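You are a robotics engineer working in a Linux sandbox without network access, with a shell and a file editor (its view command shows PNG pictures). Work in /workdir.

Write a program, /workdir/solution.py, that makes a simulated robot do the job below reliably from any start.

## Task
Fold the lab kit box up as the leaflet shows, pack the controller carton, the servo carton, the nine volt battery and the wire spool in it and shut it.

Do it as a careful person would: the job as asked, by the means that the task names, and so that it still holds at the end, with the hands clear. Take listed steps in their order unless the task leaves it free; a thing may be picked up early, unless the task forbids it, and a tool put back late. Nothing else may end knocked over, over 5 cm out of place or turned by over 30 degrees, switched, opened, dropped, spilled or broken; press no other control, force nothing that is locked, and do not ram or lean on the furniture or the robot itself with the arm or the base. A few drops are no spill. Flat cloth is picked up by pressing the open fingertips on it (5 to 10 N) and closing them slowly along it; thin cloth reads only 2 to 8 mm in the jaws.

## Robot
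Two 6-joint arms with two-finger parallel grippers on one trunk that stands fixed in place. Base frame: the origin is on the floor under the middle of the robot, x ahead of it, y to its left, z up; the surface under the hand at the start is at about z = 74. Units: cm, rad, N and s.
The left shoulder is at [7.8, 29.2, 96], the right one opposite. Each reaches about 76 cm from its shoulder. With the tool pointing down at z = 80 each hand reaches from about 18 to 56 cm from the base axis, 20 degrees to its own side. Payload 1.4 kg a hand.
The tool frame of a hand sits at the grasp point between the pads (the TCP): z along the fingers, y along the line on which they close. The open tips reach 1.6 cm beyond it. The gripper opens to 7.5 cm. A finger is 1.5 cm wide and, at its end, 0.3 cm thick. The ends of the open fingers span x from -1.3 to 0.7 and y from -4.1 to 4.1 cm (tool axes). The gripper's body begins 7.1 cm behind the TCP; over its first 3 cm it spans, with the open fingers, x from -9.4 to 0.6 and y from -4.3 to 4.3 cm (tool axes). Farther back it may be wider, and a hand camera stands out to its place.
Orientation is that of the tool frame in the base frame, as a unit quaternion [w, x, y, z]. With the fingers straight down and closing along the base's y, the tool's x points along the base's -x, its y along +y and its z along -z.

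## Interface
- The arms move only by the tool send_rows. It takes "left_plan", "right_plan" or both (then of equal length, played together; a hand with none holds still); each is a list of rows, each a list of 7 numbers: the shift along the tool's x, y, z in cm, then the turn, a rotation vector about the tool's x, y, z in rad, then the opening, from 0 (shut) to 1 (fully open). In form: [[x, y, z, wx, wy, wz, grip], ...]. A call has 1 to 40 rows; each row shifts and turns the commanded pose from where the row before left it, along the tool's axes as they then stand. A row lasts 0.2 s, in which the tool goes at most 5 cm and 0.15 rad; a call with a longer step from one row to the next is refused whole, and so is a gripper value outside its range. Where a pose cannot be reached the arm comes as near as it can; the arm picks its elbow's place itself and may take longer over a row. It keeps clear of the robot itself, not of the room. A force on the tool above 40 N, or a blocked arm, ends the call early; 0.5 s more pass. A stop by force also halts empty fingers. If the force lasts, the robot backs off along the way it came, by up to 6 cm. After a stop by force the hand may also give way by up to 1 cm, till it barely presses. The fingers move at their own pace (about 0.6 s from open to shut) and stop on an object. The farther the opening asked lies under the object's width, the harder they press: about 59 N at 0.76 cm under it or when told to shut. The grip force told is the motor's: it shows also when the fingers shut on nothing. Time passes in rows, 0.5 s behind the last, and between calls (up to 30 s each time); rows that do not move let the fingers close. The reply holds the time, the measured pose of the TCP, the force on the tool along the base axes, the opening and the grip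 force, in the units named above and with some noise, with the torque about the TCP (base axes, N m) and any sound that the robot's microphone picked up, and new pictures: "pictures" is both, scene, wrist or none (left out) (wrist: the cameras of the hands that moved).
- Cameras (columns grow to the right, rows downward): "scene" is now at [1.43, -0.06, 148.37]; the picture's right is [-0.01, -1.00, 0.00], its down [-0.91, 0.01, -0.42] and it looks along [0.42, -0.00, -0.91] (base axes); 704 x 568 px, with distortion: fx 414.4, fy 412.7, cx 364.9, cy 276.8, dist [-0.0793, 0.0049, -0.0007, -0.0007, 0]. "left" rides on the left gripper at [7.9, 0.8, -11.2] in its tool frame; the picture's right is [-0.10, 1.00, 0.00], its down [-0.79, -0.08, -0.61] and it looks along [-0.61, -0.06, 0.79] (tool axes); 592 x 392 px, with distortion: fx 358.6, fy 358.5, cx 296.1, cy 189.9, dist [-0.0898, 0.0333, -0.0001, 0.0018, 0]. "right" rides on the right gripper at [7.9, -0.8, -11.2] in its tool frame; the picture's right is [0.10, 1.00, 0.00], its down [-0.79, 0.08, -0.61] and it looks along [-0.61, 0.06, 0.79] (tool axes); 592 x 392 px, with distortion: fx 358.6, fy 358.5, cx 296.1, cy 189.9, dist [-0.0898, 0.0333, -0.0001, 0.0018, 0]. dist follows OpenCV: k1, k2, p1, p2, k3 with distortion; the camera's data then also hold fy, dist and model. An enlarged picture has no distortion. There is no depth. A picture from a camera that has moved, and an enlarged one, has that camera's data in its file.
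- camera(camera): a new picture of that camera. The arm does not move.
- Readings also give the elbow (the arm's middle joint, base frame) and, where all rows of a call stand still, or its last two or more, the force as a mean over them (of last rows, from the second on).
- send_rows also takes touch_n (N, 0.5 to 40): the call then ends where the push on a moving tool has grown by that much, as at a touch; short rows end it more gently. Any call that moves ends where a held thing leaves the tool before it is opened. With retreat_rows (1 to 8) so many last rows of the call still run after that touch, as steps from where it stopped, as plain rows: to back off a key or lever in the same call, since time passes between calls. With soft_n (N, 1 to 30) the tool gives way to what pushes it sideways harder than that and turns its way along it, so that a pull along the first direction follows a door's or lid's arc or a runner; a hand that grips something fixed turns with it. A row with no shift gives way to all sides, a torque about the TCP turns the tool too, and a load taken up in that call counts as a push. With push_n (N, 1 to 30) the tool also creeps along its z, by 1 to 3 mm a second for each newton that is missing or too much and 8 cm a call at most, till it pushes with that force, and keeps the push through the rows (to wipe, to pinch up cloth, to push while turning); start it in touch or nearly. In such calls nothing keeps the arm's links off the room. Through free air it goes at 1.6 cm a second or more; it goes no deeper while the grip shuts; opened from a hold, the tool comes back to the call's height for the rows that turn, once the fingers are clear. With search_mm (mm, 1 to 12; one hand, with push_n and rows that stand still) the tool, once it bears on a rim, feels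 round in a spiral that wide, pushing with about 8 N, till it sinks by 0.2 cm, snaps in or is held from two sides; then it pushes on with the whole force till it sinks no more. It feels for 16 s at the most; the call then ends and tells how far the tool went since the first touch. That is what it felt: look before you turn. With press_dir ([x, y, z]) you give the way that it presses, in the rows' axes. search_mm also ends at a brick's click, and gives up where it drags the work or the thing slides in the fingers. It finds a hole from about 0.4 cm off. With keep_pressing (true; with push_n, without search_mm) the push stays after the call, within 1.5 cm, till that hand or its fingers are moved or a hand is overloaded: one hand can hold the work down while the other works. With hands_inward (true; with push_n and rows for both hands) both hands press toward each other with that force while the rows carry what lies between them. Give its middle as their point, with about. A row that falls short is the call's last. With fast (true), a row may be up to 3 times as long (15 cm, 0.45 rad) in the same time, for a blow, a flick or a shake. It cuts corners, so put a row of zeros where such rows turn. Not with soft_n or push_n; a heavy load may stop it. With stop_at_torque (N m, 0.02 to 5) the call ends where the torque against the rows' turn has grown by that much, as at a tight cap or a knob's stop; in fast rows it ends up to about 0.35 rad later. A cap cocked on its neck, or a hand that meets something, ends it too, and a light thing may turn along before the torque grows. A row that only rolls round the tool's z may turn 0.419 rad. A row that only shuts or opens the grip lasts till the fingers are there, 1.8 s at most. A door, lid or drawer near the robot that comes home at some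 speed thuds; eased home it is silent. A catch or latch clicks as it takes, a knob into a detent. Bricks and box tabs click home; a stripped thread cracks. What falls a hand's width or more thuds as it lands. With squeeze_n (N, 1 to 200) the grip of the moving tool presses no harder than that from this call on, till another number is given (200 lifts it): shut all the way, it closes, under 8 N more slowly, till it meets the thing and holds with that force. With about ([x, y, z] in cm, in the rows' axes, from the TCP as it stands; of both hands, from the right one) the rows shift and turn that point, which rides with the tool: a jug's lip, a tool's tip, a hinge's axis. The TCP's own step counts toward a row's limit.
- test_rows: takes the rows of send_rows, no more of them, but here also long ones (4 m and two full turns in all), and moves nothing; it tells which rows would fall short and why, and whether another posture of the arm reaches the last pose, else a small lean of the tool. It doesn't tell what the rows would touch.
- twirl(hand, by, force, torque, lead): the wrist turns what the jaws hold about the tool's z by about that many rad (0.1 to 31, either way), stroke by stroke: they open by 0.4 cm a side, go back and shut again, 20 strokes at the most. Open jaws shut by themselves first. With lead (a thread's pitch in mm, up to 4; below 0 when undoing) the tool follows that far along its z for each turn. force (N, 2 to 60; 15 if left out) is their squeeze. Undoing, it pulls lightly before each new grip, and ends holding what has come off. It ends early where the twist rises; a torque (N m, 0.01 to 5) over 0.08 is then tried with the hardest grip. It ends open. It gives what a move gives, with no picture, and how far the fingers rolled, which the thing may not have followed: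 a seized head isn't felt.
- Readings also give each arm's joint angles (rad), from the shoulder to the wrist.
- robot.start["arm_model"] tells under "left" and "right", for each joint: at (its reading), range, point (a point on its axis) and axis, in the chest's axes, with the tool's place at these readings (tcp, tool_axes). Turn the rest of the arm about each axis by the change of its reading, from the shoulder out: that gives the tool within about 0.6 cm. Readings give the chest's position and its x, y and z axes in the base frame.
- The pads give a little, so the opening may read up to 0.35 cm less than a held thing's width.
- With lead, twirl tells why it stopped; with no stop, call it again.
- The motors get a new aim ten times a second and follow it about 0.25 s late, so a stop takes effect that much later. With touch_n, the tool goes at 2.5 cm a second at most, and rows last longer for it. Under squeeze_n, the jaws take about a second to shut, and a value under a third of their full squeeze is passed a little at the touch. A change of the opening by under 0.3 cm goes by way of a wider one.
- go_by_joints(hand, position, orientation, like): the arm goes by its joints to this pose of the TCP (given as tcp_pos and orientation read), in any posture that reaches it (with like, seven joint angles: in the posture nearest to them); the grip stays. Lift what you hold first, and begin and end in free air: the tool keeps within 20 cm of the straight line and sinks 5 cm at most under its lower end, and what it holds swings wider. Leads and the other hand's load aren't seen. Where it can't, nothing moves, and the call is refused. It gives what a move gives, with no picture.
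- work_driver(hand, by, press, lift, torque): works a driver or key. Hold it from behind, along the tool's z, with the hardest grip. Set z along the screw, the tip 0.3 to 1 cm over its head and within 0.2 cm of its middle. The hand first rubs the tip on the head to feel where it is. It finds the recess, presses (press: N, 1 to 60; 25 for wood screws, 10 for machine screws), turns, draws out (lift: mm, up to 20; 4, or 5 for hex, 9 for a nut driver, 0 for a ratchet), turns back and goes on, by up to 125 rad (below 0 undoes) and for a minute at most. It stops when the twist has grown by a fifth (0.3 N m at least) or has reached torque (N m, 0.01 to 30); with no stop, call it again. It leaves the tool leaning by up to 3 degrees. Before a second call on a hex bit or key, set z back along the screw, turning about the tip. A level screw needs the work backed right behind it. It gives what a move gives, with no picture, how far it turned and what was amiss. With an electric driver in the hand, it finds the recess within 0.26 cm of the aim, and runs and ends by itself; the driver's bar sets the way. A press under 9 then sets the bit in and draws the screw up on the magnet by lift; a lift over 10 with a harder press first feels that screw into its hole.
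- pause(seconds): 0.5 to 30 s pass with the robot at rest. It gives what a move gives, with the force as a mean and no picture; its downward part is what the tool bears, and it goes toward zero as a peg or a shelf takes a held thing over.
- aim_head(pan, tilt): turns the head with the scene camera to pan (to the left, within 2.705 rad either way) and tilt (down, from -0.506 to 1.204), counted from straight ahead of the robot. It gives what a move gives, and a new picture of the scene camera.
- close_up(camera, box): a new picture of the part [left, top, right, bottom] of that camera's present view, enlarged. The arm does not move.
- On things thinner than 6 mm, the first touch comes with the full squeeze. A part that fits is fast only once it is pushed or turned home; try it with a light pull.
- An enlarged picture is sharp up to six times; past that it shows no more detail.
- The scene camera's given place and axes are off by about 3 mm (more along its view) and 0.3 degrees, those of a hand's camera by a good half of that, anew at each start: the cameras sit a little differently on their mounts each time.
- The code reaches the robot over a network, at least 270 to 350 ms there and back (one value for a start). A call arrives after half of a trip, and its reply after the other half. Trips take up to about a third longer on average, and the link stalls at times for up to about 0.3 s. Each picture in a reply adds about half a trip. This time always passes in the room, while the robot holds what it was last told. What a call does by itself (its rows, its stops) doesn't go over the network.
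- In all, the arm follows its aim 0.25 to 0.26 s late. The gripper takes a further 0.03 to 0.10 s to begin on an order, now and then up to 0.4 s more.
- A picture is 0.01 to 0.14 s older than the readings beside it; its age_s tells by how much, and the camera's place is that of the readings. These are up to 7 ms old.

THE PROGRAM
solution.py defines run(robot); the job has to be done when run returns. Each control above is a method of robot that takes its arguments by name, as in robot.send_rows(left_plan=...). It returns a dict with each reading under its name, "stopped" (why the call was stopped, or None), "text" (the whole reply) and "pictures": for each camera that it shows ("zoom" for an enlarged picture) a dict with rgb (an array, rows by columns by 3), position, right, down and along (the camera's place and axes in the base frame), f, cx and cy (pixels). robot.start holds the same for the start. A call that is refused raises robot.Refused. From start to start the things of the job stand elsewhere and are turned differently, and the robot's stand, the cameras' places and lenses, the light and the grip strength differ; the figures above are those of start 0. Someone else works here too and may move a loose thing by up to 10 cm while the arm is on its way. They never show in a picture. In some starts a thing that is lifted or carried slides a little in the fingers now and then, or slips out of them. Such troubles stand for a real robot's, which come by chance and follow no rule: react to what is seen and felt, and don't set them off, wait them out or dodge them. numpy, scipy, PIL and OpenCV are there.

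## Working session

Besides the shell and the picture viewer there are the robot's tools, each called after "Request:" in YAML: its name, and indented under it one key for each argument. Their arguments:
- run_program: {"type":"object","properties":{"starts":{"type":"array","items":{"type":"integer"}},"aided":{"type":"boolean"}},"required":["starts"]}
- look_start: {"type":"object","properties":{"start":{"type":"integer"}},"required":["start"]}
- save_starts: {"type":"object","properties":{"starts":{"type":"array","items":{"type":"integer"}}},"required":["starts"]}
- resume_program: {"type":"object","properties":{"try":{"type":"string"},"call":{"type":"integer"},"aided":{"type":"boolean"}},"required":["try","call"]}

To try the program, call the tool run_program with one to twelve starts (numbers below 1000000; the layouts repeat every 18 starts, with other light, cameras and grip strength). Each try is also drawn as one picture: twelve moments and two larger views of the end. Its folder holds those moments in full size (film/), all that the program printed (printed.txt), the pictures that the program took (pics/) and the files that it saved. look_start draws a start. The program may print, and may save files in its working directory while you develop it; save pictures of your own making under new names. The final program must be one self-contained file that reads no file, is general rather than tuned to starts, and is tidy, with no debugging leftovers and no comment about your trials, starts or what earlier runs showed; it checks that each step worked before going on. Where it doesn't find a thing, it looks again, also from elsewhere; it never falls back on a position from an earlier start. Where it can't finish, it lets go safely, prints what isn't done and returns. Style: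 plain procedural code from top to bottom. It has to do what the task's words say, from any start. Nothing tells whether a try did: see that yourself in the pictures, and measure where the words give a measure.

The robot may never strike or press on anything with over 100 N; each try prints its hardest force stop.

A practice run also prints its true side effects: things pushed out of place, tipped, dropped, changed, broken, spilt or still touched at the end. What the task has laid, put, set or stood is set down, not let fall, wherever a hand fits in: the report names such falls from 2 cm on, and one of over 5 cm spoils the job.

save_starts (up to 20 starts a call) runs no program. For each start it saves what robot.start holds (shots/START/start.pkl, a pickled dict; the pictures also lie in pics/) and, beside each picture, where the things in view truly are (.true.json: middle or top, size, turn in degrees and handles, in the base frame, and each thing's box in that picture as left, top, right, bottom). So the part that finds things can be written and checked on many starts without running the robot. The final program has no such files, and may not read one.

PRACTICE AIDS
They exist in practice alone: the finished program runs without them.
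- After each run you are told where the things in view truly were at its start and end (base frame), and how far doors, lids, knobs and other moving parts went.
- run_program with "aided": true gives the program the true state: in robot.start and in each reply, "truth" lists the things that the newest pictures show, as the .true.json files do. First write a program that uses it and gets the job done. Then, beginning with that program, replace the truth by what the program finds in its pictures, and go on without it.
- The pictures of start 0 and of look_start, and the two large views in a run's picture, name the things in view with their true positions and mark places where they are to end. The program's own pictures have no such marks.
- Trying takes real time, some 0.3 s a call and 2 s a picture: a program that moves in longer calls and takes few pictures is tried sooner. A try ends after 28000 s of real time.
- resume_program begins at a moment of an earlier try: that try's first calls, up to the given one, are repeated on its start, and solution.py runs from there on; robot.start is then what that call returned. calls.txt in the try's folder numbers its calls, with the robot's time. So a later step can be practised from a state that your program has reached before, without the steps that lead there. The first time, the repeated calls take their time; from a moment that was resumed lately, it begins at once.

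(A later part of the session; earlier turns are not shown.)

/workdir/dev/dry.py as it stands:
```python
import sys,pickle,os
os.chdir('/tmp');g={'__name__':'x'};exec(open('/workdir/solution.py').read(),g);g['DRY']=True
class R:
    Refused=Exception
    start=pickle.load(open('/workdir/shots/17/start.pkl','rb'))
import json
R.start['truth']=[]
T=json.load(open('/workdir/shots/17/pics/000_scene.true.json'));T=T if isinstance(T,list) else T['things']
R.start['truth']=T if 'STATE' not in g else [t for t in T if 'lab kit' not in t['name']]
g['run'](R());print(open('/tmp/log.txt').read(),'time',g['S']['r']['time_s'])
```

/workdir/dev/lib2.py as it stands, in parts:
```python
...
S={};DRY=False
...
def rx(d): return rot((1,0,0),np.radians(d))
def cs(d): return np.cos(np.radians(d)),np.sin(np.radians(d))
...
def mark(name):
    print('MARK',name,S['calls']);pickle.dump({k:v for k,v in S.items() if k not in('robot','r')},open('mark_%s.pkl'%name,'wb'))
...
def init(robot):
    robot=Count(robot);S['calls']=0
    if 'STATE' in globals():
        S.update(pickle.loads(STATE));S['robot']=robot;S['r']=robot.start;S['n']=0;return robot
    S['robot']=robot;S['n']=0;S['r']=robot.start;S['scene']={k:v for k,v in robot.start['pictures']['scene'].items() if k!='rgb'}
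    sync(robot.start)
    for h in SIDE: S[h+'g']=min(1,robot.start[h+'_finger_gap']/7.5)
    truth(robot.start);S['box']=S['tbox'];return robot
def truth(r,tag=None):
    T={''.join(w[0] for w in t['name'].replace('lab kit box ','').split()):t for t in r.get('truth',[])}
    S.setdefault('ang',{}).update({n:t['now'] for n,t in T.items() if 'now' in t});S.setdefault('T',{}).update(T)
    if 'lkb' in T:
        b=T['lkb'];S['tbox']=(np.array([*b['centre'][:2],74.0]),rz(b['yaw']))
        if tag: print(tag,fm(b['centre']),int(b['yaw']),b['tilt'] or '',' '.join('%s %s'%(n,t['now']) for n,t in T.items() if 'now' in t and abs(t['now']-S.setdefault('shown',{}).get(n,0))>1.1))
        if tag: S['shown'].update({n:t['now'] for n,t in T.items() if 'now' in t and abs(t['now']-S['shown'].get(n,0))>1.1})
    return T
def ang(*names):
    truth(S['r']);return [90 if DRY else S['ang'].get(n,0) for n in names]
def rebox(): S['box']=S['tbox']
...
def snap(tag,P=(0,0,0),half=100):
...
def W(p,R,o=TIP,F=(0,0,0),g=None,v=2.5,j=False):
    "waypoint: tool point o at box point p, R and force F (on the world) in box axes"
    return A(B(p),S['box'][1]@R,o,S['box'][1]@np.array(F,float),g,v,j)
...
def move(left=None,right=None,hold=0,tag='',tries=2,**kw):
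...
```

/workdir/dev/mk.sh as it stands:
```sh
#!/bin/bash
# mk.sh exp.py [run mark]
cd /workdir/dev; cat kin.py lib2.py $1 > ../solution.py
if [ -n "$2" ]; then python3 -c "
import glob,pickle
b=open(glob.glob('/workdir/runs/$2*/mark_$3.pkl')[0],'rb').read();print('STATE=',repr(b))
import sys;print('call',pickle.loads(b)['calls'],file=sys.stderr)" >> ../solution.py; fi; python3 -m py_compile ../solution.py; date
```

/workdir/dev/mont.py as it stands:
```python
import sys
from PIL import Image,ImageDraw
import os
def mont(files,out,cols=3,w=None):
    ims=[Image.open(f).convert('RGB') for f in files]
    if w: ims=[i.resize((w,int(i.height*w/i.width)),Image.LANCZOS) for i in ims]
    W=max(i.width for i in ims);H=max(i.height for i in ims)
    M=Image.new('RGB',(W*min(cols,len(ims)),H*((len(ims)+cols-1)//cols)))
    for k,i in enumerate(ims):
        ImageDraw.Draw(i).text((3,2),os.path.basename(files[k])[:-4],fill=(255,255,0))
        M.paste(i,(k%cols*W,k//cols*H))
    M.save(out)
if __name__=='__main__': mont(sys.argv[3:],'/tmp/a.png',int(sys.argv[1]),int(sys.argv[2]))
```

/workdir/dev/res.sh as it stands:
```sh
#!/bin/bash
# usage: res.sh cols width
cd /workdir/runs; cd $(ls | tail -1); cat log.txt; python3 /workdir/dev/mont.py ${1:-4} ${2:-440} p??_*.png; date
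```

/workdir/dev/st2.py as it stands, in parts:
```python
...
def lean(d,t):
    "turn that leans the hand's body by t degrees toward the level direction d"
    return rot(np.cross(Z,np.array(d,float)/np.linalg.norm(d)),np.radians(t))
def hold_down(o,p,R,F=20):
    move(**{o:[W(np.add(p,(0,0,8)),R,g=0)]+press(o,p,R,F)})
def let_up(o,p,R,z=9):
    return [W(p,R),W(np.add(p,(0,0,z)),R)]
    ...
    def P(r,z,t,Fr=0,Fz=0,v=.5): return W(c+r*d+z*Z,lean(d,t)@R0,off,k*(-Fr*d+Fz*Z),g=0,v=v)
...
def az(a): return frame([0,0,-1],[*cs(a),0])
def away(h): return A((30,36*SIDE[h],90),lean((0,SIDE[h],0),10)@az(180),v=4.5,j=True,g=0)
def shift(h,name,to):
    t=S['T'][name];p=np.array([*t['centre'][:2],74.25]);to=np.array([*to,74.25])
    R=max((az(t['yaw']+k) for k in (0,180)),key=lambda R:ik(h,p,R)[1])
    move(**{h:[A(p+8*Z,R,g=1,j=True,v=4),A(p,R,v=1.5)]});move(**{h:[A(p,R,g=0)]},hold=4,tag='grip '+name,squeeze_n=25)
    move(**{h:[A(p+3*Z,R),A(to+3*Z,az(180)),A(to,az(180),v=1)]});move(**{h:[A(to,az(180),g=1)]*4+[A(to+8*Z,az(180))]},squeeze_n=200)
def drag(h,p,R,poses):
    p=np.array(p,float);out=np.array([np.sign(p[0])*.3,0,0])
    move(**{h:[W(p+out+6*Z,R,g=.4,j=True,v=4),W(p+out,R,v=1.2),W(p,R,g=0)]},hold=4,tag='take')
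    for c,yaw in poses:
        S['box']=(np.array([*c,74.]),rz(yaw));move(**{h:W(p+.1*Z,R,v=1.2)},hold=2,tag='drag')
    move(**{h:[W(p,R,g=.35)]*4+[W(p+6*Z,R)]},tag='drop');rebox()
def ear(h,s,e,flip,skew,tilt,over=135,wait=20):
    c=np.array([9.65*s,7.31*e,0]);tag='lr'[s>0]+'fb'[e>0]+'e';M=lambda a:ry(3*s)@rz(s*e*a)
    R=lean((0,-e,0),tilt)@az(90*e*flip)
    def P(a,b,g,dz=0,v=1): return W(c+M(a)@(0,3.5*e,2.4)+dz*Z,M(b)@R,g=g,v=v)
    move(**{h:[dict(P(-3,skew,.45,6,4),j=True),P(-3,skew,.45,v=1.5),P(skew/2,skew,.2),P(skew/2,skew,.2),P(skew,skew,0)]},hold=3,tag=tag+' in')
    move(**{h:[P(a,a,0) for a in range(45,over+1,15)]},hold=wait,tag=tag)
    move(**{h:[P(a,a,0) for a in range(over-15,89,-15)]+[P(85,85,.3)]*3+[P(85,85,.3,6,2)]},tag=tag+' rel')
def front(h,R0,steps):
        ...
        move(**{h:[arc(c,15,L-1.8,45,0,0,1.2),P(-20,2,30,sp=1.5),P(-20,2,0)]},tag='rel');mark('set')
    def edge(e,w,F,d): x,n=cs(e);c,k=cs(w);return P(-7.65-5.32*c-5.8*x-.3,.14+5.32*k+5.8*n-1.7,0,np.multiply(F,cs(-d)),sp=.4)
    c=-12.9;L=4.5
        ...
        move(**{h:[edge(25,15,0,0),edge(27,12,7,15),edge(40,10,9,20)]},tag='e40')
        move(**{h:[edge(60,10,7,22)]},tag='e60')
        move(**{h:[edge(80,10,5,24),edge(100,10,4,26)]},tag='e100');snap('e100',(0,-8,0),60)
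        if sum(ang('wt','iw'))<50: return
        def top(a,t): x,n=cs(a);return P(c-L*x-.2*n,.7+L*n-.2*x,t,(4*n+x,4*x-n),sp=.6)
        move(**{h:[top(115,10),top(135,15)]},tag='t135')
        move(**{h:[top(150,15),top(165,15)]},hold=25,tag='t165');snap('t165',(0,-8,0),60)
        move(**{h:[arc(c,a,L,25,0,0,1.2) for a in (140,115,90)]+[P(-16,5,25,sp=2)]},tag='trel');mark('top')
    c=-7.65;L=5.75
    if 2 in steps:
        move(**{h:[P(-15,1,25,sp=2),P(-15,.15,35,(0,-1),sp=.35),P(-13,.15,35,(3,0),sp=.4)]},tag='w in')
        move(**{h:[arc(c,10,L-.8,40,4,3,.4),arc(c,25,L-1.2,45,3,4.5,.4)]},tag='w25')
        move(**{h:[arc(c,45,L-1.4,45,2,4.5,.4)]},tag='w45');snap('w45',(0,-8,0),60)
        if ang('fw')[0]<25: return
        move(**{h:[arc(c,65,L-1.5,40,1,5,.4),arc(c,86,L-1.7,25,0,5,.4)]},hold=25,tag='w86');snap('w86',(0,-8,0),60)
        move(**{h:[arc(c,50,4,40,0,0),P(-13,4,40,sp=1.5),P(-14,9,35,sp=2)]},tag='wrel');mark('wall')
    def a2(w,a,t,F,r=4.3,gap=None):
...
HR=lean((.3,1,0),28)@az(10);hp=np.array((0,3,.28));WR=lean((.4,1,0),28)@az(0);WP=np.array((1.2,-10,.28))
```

View /tmp/a.png

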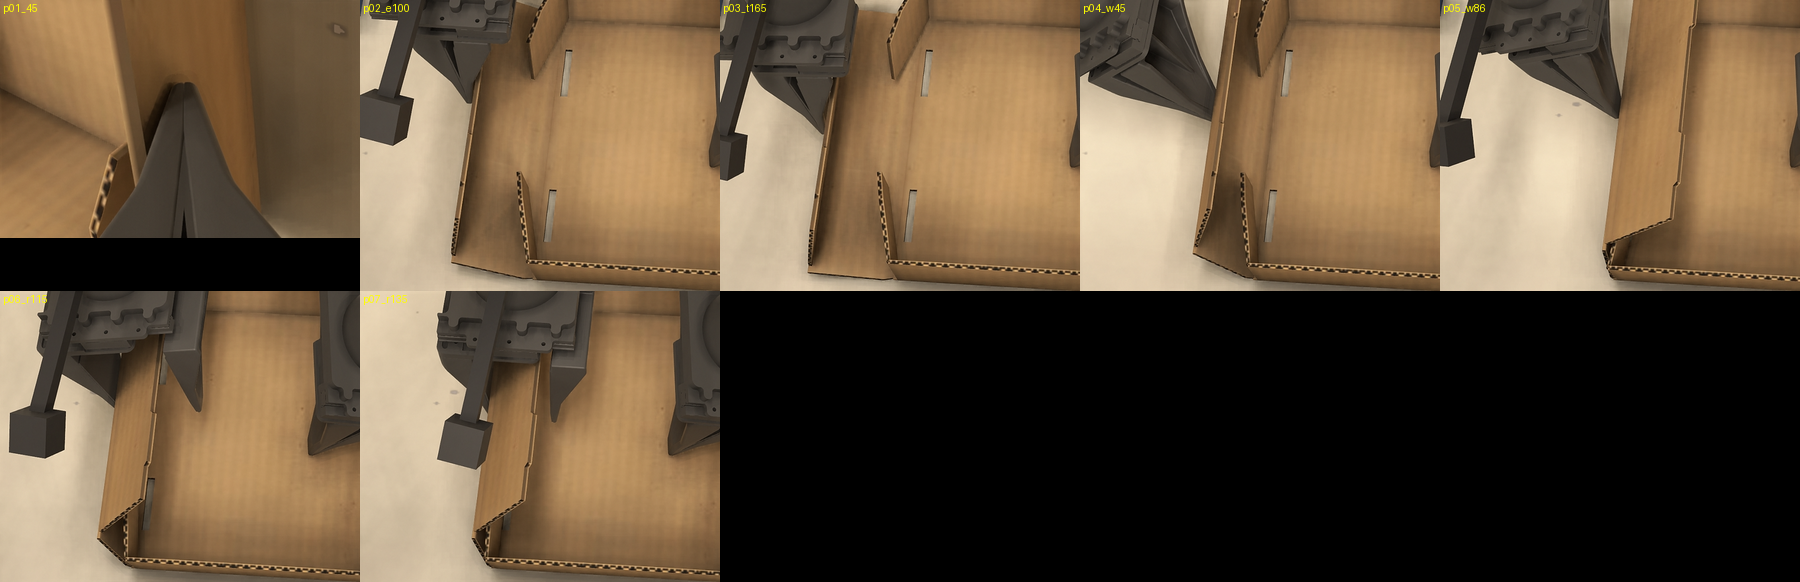

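```bash
cd /workdir/dev; python3 - <<'EOF'
s=open('st2.py').read()
a=s.index("    def edge(e,w,F,d)");b=s.index("    c=-7.65;L=5.75")
s=s[:a]+'''    def edge(e,w,t,F,d,k=1.3):
        x,n=cs(e);c,m=cs(w);a,b=cs(min(e,100-t));return P(-7.65-5.32*c-5.8*x+k*cs(max(e,100-t))[0]-.15*n,.14+5.32*m+5.8*n-k*cs(max(e,100-t))[1]-.15*x*(e>100),t,np.multiply(F,cs(-d)),sp=.4)
    c=-12.9;L=4.5
    if 1 in steps:
        move(**{h:[P(-20,3,0),edge(28,18,0,0,0),edge(30,16,0,7,15),edge(42,14,0,9,20)]},tag='e40')
        move(**{h:[edge(60,14,-5,8,22)]},tag='e60')
        move(**{h:[edge(80,14,-12,6,24),edge(100,14,-20,5.5,28)]},tag='e100')
        move(**{h:[edge(120,14,-20,5.5,38)]},tag='e120');snap('e120',(0,-8,0),60)
        if sum(ang('wt','iw'))<50: return
        move(**{h:[edge(140,12,-10,6,55)]},tag='e140')
        move(**{h:[edge(155,8,0,6,68),edge(168,4,5,6,80)]},hold=25,tag='e168');snap('e168',(0,-8,0),60)
        move(**{h:[edge(e,15,10,0,0) for e in (150,125,100)]+[P(-16,5,25,sp=2)]},tag='trel');mark('top')
'''+s[b:]
open('st2.py','w').write(s)
EOF
cat st2.py - > e16.py <<'EOF'
def run(robot):
    robot=init(robot);truth(robot.start)
    if not front('left',az(0),(1,2,3)): return
    move(right=let_up('right',hp,HR));rebox();move(right=away('right'),left=away('left'));snap('front',half=75);mark('front')
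EOF
./mk.sh e16.py 032 set; python3 dry.py
```

```text
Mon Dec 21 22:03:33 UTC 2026
MARK top 68
MARK wall 68
MARK front 68
 time 61.400000000000006call 68
```

Request:
resume_program:
  try: "032_start17"
  call: 68
  aided: true

```text
start 17: the program ran to its end; ended at 300 s after 21 calls; force stops 0; side effects: kit box is still touched; kit box front is still touched; kit box inner is still touched; picture: runs/033_start17/film.png
truly, at the start (base frame, cm): lab kit box middle [42.3, 5.2, 74.1], turned -85.0 degrees; controller carton middle [34.1, 37.4, 75.0], turned 147.0 degrees; lab kit box inside top [42.5, 5.3, 74.3], turned -85.0 degrees; servo carton middle [45.9, 29.2, 75.0], turned 92.0 degrees; nine volt battery middle [34.3, -15.4, 74.8], turned 24.0 degrees; wire spool middle [43.7, -24.8, 75.0], turned -83.0 degrees; lab kit box right front ear middle [33.2, -7.9, 74.1], turned to -0.0 degrees (shut 90.0, open 0.0); lab kit box right side middle [43.4, -7.0, 74.1], turned to 0.0 degrees (shut 90.0, open 0.0); lab kit box front wall middle [32.0, 4.3, 74.1], turned to -0.0 degrees (shut 90.0, open 0.0); lab kit box wall top middle [29.0, 4.0, 74.1], turned to -0.0 degrees (shut 90.0, open 0.0); lab kit box inner wall middle [26.1, 3.8, 74.1], turned to -0.0 degrees (shut 90.0, open 0.0); lab kit box right back ear middle [53.6, -6.1, 74.1], turned to 0.0 degrees (shut 90.0, open 0.0); lab kit box left front ear middle [31.0, 16.6, 74.1], turned to -0.0 degrees (shut 90.0, open 0.0); lab kit box back wall middle [52.6, 6.2, 74.1], turned to -0.0 degrees (shut 90.0, open 0.0); lab kit box left side middle [41.2, 17.5, 74.1], turned to 0.0 degrees (shut 90.0, open 0.0); lab kit box right lid wing middle [63.7, -4.1, 74.1],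 turned to 0.0 degrees (shut 90.0, open 0.0)
truly, at the end (base frame, cm): lab kit box middle [36.8, 4.2, 74.1], turned -179.0 degrees; controller carton middle [34.1, 37.4, 75.0], turned 147.0 degrees; lab kit box inside top [36.8, 4.0, 74.3], turned -179.0 degrees; servo carton middle [45.9, 29.2, 75.0], turned 92.0 degrees; lab kit box wall top middle [36.7, 11.4, 79.4], turned to 89.6 degrees (shut 90.0, open 0.0); lab kit box inner wall middle [36.8, 8.5, 79.4], turned to 0.3 degrees (shut 90.0, open 0.0); lab kit box front wall middle [36.7, 11.8, 76.8], turned to 90.9 degrees (shut 90.0, open 0.0); lab kit box back wall middle [37.0, -6.1, 74.1], turned to 0.1 degrees (shut 90.0, open 0.0); lab kit box right back ear middle [30.1, -3.8, 76.8], turned to 78.0 degrees (shut 90.0, open 0.0); lab kit box left front ear middle [44.2, 9.7, 76.8], turned to 129.5 degrees (shut 90.0, open 0.0); lab kit box left back ear middle [43.8, -3.9, 76.8], turned to 73.0 degrees (shut 90.0, open 0.0); lab kit box right front ear middle [29.3, 9.5, 76.8], turned to 130.2 degrees (shut 90.0, open 0.0); lab kit box right side middle [27.2, 4.1, 76.8], turned to 89.7 degrees (shut 90.0, open 0.0); lab kit box left side middle [46.5, 4.3, 76.8], turned to 89.7 degrees (shut 90.0, open 0.0); lab kit box lid middle [37.1, -15.9, 74.2], turned to -0.1 degrees (shut 90.0, open 0.0); lab kit box right lid wing middle [25.9, -16.4, 74.2], turned to 0.1 degrees (shut 90.0, open 0.0)
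truly, parts that move: lab kit box right front ear turns from 90 (shut) to 0 (open) degrees: -0 at the start, -0 to 130.2 on the way, 130.2 at the end; lab kit box right side turns from 90 (shut) to 0 (open) degrees: 0 at the start, 0 to 89.7 on the way, 89.7 at the end; lab kit box front wall turns from 90 (shut) to 0 (open) degrees: -0 at the start, -0 to 90.9 on the way, 90.9 at the end; lab kit box wall top turns from 90 (shut) to 0 (open) degrees: -0 at the start, -0 to 157.6 on the way, 89.6 at the end; lab kit box inner wall turns from 90 (shut) to 0 (open) degrees: -0 at the start, -0 to 13.3 on the way, 0.3 at the end; lab kit box right back ear turns from 90 (shut) to 0 (open) degrees: 0 at the start, 0 to 78 on the way, 78 at the end; lab kit box left front ear turns from 90 (shut) to 0 (open) degrees: -0 at the start, -0 to 129.5 on the way, 129.5 at the end; lab kit box back wall turns from 90 (shut) to 0 (open) degrees: -0 at the start, -0 to 0.1 on the way, 0.1 at the end
```

```bash
/workdir/dev/res.sh 5 360
```

```text
e40 l (-0.1,-17.1,4.3) e(-0.1,0.3,0.2) F(1,-9,2) g0.0 | (36.8,4.2,74.1) -179  iw 6.8 wt 14.8
e60 l (-0.1,-15.9,5.7) e(-0.1,0.3,0.5) F(3,-10,7) g0.0 | (36.8,4.2,74.1) -179  iw 13.3 wt 22.9 fw 21.8
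e100 l (-0.3,-10.9,5.7) e(-0.3,1.7,-0.3) F(6,-6,4) g0.0 | (36.8,4.2,74.1) -179  iw 10.6 wt 87.8 fw 18.3
e120 l (-0.3,-9.1,5.2) e(-0.3,1.6,-0.2) F(0,-2,4) g0.0 | (36.8,4.2,74.1) -179  wt 104.7 fw 26.3 lfe 78.7
  [1 e120] t=256 (36.8,4.2,74.1) -179  
e140 l (-0.3,-9.6,4.4) e(-0.3,-0.1,0.1) F(-4,0,4) g0.0 | (36.8,4.2,74.1) -179  iw 8.3 wt 113.2 fw 20.3 lfe 84.1 rfe 83.6 rs 83.9 ls 83.5
e168 l (-0.3,-9.3,1.1) e(-0.3,-0.7,-0.5) F(-1,-2,6) g0.0 | (36.8,4.2,74.1) -179  fw -0.0 wt 157.6 lfe 98.3 rfe 98.1 rs 82.7
  [2 e168] t=266 (36.8,4.2,74.1) -179  
trel l (-0.4,-16.2,5.1) e(-0.4,-0.2,0.1) F(-2,0,1) g0.0 | (36.8,4.2,74.1) -179  iw 1.5 wt 93.2 fw 10.5 rs 79.0 lfe 73.2 ls 79.4 rfe 77.7
MARK top 77
w in l (-0.0,-12.6,0.5) e(-0.0,0.4,0.4) F(-2,-5,-0) g0.0 | (36.8,4.2,74.1) -179  
w25 l (0.1,-11.8,2.6) e(0.1,0.1,0.7) F(2,-3,0) g0.0 | (36.8,4.2,74.1) -179  fw 33.8
w45 l (-0.0,-11.0,3.6) e(-0.0,-0.1,0.5) F(-2,-5,-1) g0.0 | (36.8,4.2,74.1) -179  fw 47.0 lfe 75.5 ls 77.2
  [3 w45] t=279 (36.8,4.2,74.1) -179  
w86 l (-0.1,-7.7,4.7) e(-0.1,0.4,0.5) F(0,-3,-2) g0.0 | (36.8,4.2,74.1) -179  wt 70.8 fw 89.0 iw 0.2 lfe 109.6 rfe 109.4 ls 78.8
  [4 w86] t=288 (36.8,4.2,74.1) -179  
wrel l (-0.1,-14.0,9.0) e(-0.1,-0.0,-0.0) F(1,0,-2) g0.0 | (36.8,4.2,74.1) -179  wt 75.8 fw 49.7 lfe 78.0 rfe 78.1
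MARK wall 84
over l (-0.3,-6.6,7.0) e(-0.3,-0.1,0.5) F(-1,-1,4) g5.7 | (36.8,4.2,74.1) -179  wt 96.7 fw 50.9 lfe 81.6 rfe 81.5
r115 l (-0.4,-4.6,6.1) e(-0.4,-0.5,1.7) F(2,-7,13) g4.8 | (36.8,4.2,74.1) -179  wt 95.3 fw 71.1 lfe 110.1 rfe 110.2 rs 81.7 ls 81.7
  [5 r115] t=297 (36.8,4.2,74.1) -179  
r135 l (-0.4,-3.8,5.3) e(-0.4,0.7,2.4) F(3,-5,14) g3.7 | (36.8,4.2,74.1) -179  wt 89.6 fw 90.9 lfe 129.5 rfe 130.2 rs 89.7 ls 89.7
  [6 r135] t=299 (36.8,4.2,74.1) -179  
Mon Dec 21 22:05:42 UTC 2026
```

View /tmp/a.png

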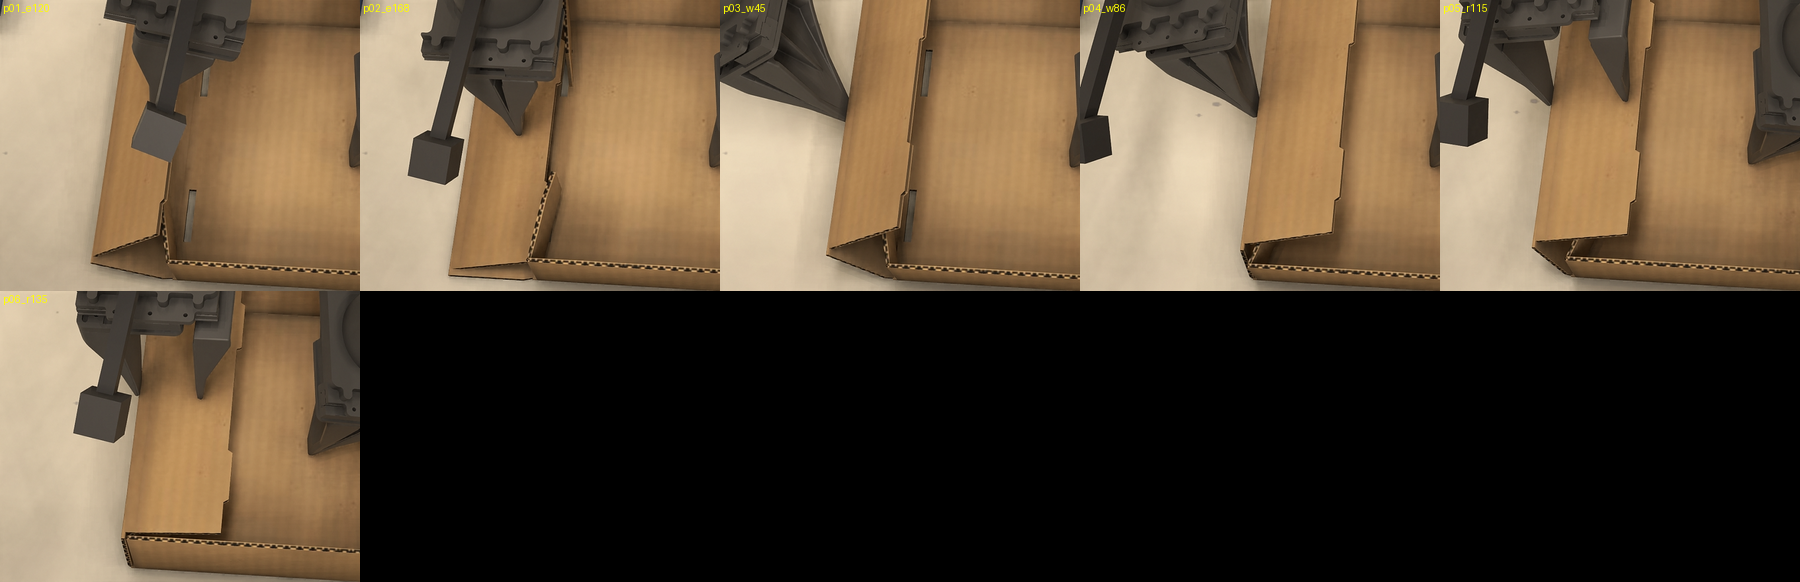

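```bash
cd /workdir/dev; cat >> st2.py <<'EOF'
def front2(h,R0):
    def P(v,z,t,F=(0,0),g=0,sp=.8): return W((0,v,z),lean((0,-1,0),t)@R0,(0,(3.75*g+.2*(g==0))*np.sign(R0[1,1]),1.6),(0,*F),g=g,v=sp)
    def arc(a,r,t,Fr,Ft,sp=.6): x,n=cs(a);return P(-7.65-r*x-.14*n,r*n+.14-.14*x,t,(Fr*x+Ft*n,-Fr*n+Ft*x),0,sp)
    L=11.15
    move(**{h:[dict(P(-20,7,5,sp=4),j=True),P(-20,1.2,5,sp=2),P(-20,0,5,(0,-2),sp=.35),P(-18.8,0,5,(5,-2.5),sp=.4)]},tag='in')
    move(**{h:[arc(0,L,5,7,-2),arc(3,L,5,7,.7,.3),arc(10,L,5,7,2,.4),arc(16,L-.1,25,6,2,.4),arc(20,L-.2,50,5,2,.4)]},tag='lean')
    move(**{h:[arc(30,L-1.2,50,3,2.5,.4),arc(47,L-1.8,45,0,2.5),arc(65,L-2.5,35,0,2.5),arc(80,L-3,35,0,2.5)]},tag='80');mark('f80')
    return ang('fw')[0]>50
def roll(h,R0):
    def P(v,z,t,F=(0,0),g=0,sp=.6): return W((0,v,z),lean((0,-1,0),t)@R0,(0,3.75*g*np.sign(R0[1,1]),1.6),(0,*F),g=g,v=sp)
    def a2(a,t,F,r=4.4,gap=None):
        x,n=cs(a);v=-7.65+.67*a/180+r*n+.15*x;z=5.45+r*x+.15*n
        return P(v,z,t,F,min(.85,(v+7.9)/cs(t)[0]/7.5 if gap is None else gap/7.5))
    move(**{h:[P(-9,7.9,35,(2,0),g) for g in (0,.1,.2,.3,.4,.5,.6,.7,.8)]},tag='open')
    move(**{h:[a2(0,35,(2,0),3.6,gap=6),a2(10,35,(4,-.5),4.1,gap=6),a2(45,35,(4.5,-4),gap=6)]},tag='r45')
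    move(**{h:[a2(70,30,(2.5,-5),gap=6),a2(90,25,(1,-5.5))]},tag='r90');snap('r90',(0,-5,0),60)
    move(**{h:[a2(100,20,(1,-5.5)),a2(110,15,(1,-5.5))]},tag='r110')
    move(**{h:[a2(120,10,(1.5,-5.5)),a2(130,5,(2,-5))]},tag='r130');snap('r130',(0,-5,0),60)
    if sum(ang('wt','iw'))<110: return
    move(**{h:[a2(140,0,(2,-5)),a2(150,0,(2,-4)),a2(160,0,(2,-3))]},tag='r160');snap('r160',(0,-5,0),60)
    move(**{h:[a2(170,0,(2,-2)),a2(180,0,(2,-2)),P(-7.1,1.2,0,(2,-2),.07)]},hold=8,tag='home');snap('home',(0,-5,0),60)
    move(**{h:[P(-6,1.4,0,g=.35)]*3+[P(-6,8,0,g=.35,sp=2)]},tag='free');return True
EOF
cat st2.py - > e17.py <<'EOF'
def run(robot):
    robot=init(robot);truth(robot.start)
    for s,h,o in ((1,'right','left'),(-1,'left','right')):
        Rh=lean((-s,0,0),22)@D;ph=np.array((-3.5*s,0,.28));d=np.array([s,0,0])
        move(**{o:W(ph+9*Z,Rh,g=0),h:W((13*s,0,9),D,g=0)});hold_down(o,ph,Rh,12)
        def arc(a,t,F,b=0): x,n=cs(a);X,N=cs(a+b);return W((9.65+4.2*x+.14*n)*d+(.14+4.2*n-.14*x)*Z,lean(d,t)@D,(0,.25*s,1.6),F*(-N*d+X*Z),v=.7)
        move(**{h:[arc(70,20,0),arc(100,25,2),arc(120,20,3),arc(137,10,4)]},tag='137')
        for F,a in ((9,142),(14,146),(19,149)): move(**{h:arc(a,10,F,10)},hold=4 if F<19 else 35,tag='F%d'%F)
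        move(**{h:[arc(135,10,0),arc(100,20,0),arc(70,20,0),W((12*s,0,9),D)]},tag='rel')
        move(**{o:let_up(o,ph,Rh)});rebox()
    S['T'].setdefault('nvb',dict(centre=[34.3,-15.4],yaw=24));S['T'].setdefault('ws',dict(centre=[43.7,-24.8],yaw=0))
    shift('right','nvb',(28,-43));shift('right','ws',(38,-43));move(right=away('right'))
    drag('left',(-9.65,-3,2.6),rx(15)@D,[((38,4),-135),((37,4),-180)]);mark('turned')
    Rh=lean((.3,1,0),22)@az(20);ph=np.array((0,10.5,.28));hold_down('right',ph,Rh,15)
    ear('left',-1,-1,1,0,0,150);ear('left',1,-1,-1,20,0,150)
    move(right=let_up('right',ph,Rh));rebox()
    HL=lean((.3,-1,0),22)@az(-20);hl=np.array((0,-11,.28));move(right=away('right'),left=W(hl+9*Z,HL,g=0,j=True));hold_down('left',hl,HL,15)
    ear('right',-1,1,1,0,0,150);ear('right',1,1,-1,20,0,150)
    move(left=let_up('left',hl,HL));rebox();snap('ears',half=75);mark('ears')
    move(left=away('left'),right=W(hp+9*Z,HR,g=0,j=True));hold_down('right',hp,HR,23)
    if not front2('left',az(0)) or not roll('left',az(0)): return
    move(right=let_up('right',hp,HR));rebox();move(right=away('right'),left=away('left'));snap('front',half=75);mark('front')
EOF
./mk.sh e17.py 022 sides; python3 dry.py
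```

```text
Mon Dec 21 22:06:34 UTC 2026
MARK turned 26
MARK ears 26
MARK f80 26
MARK front 26
 time 231.29999999999998call 26
```

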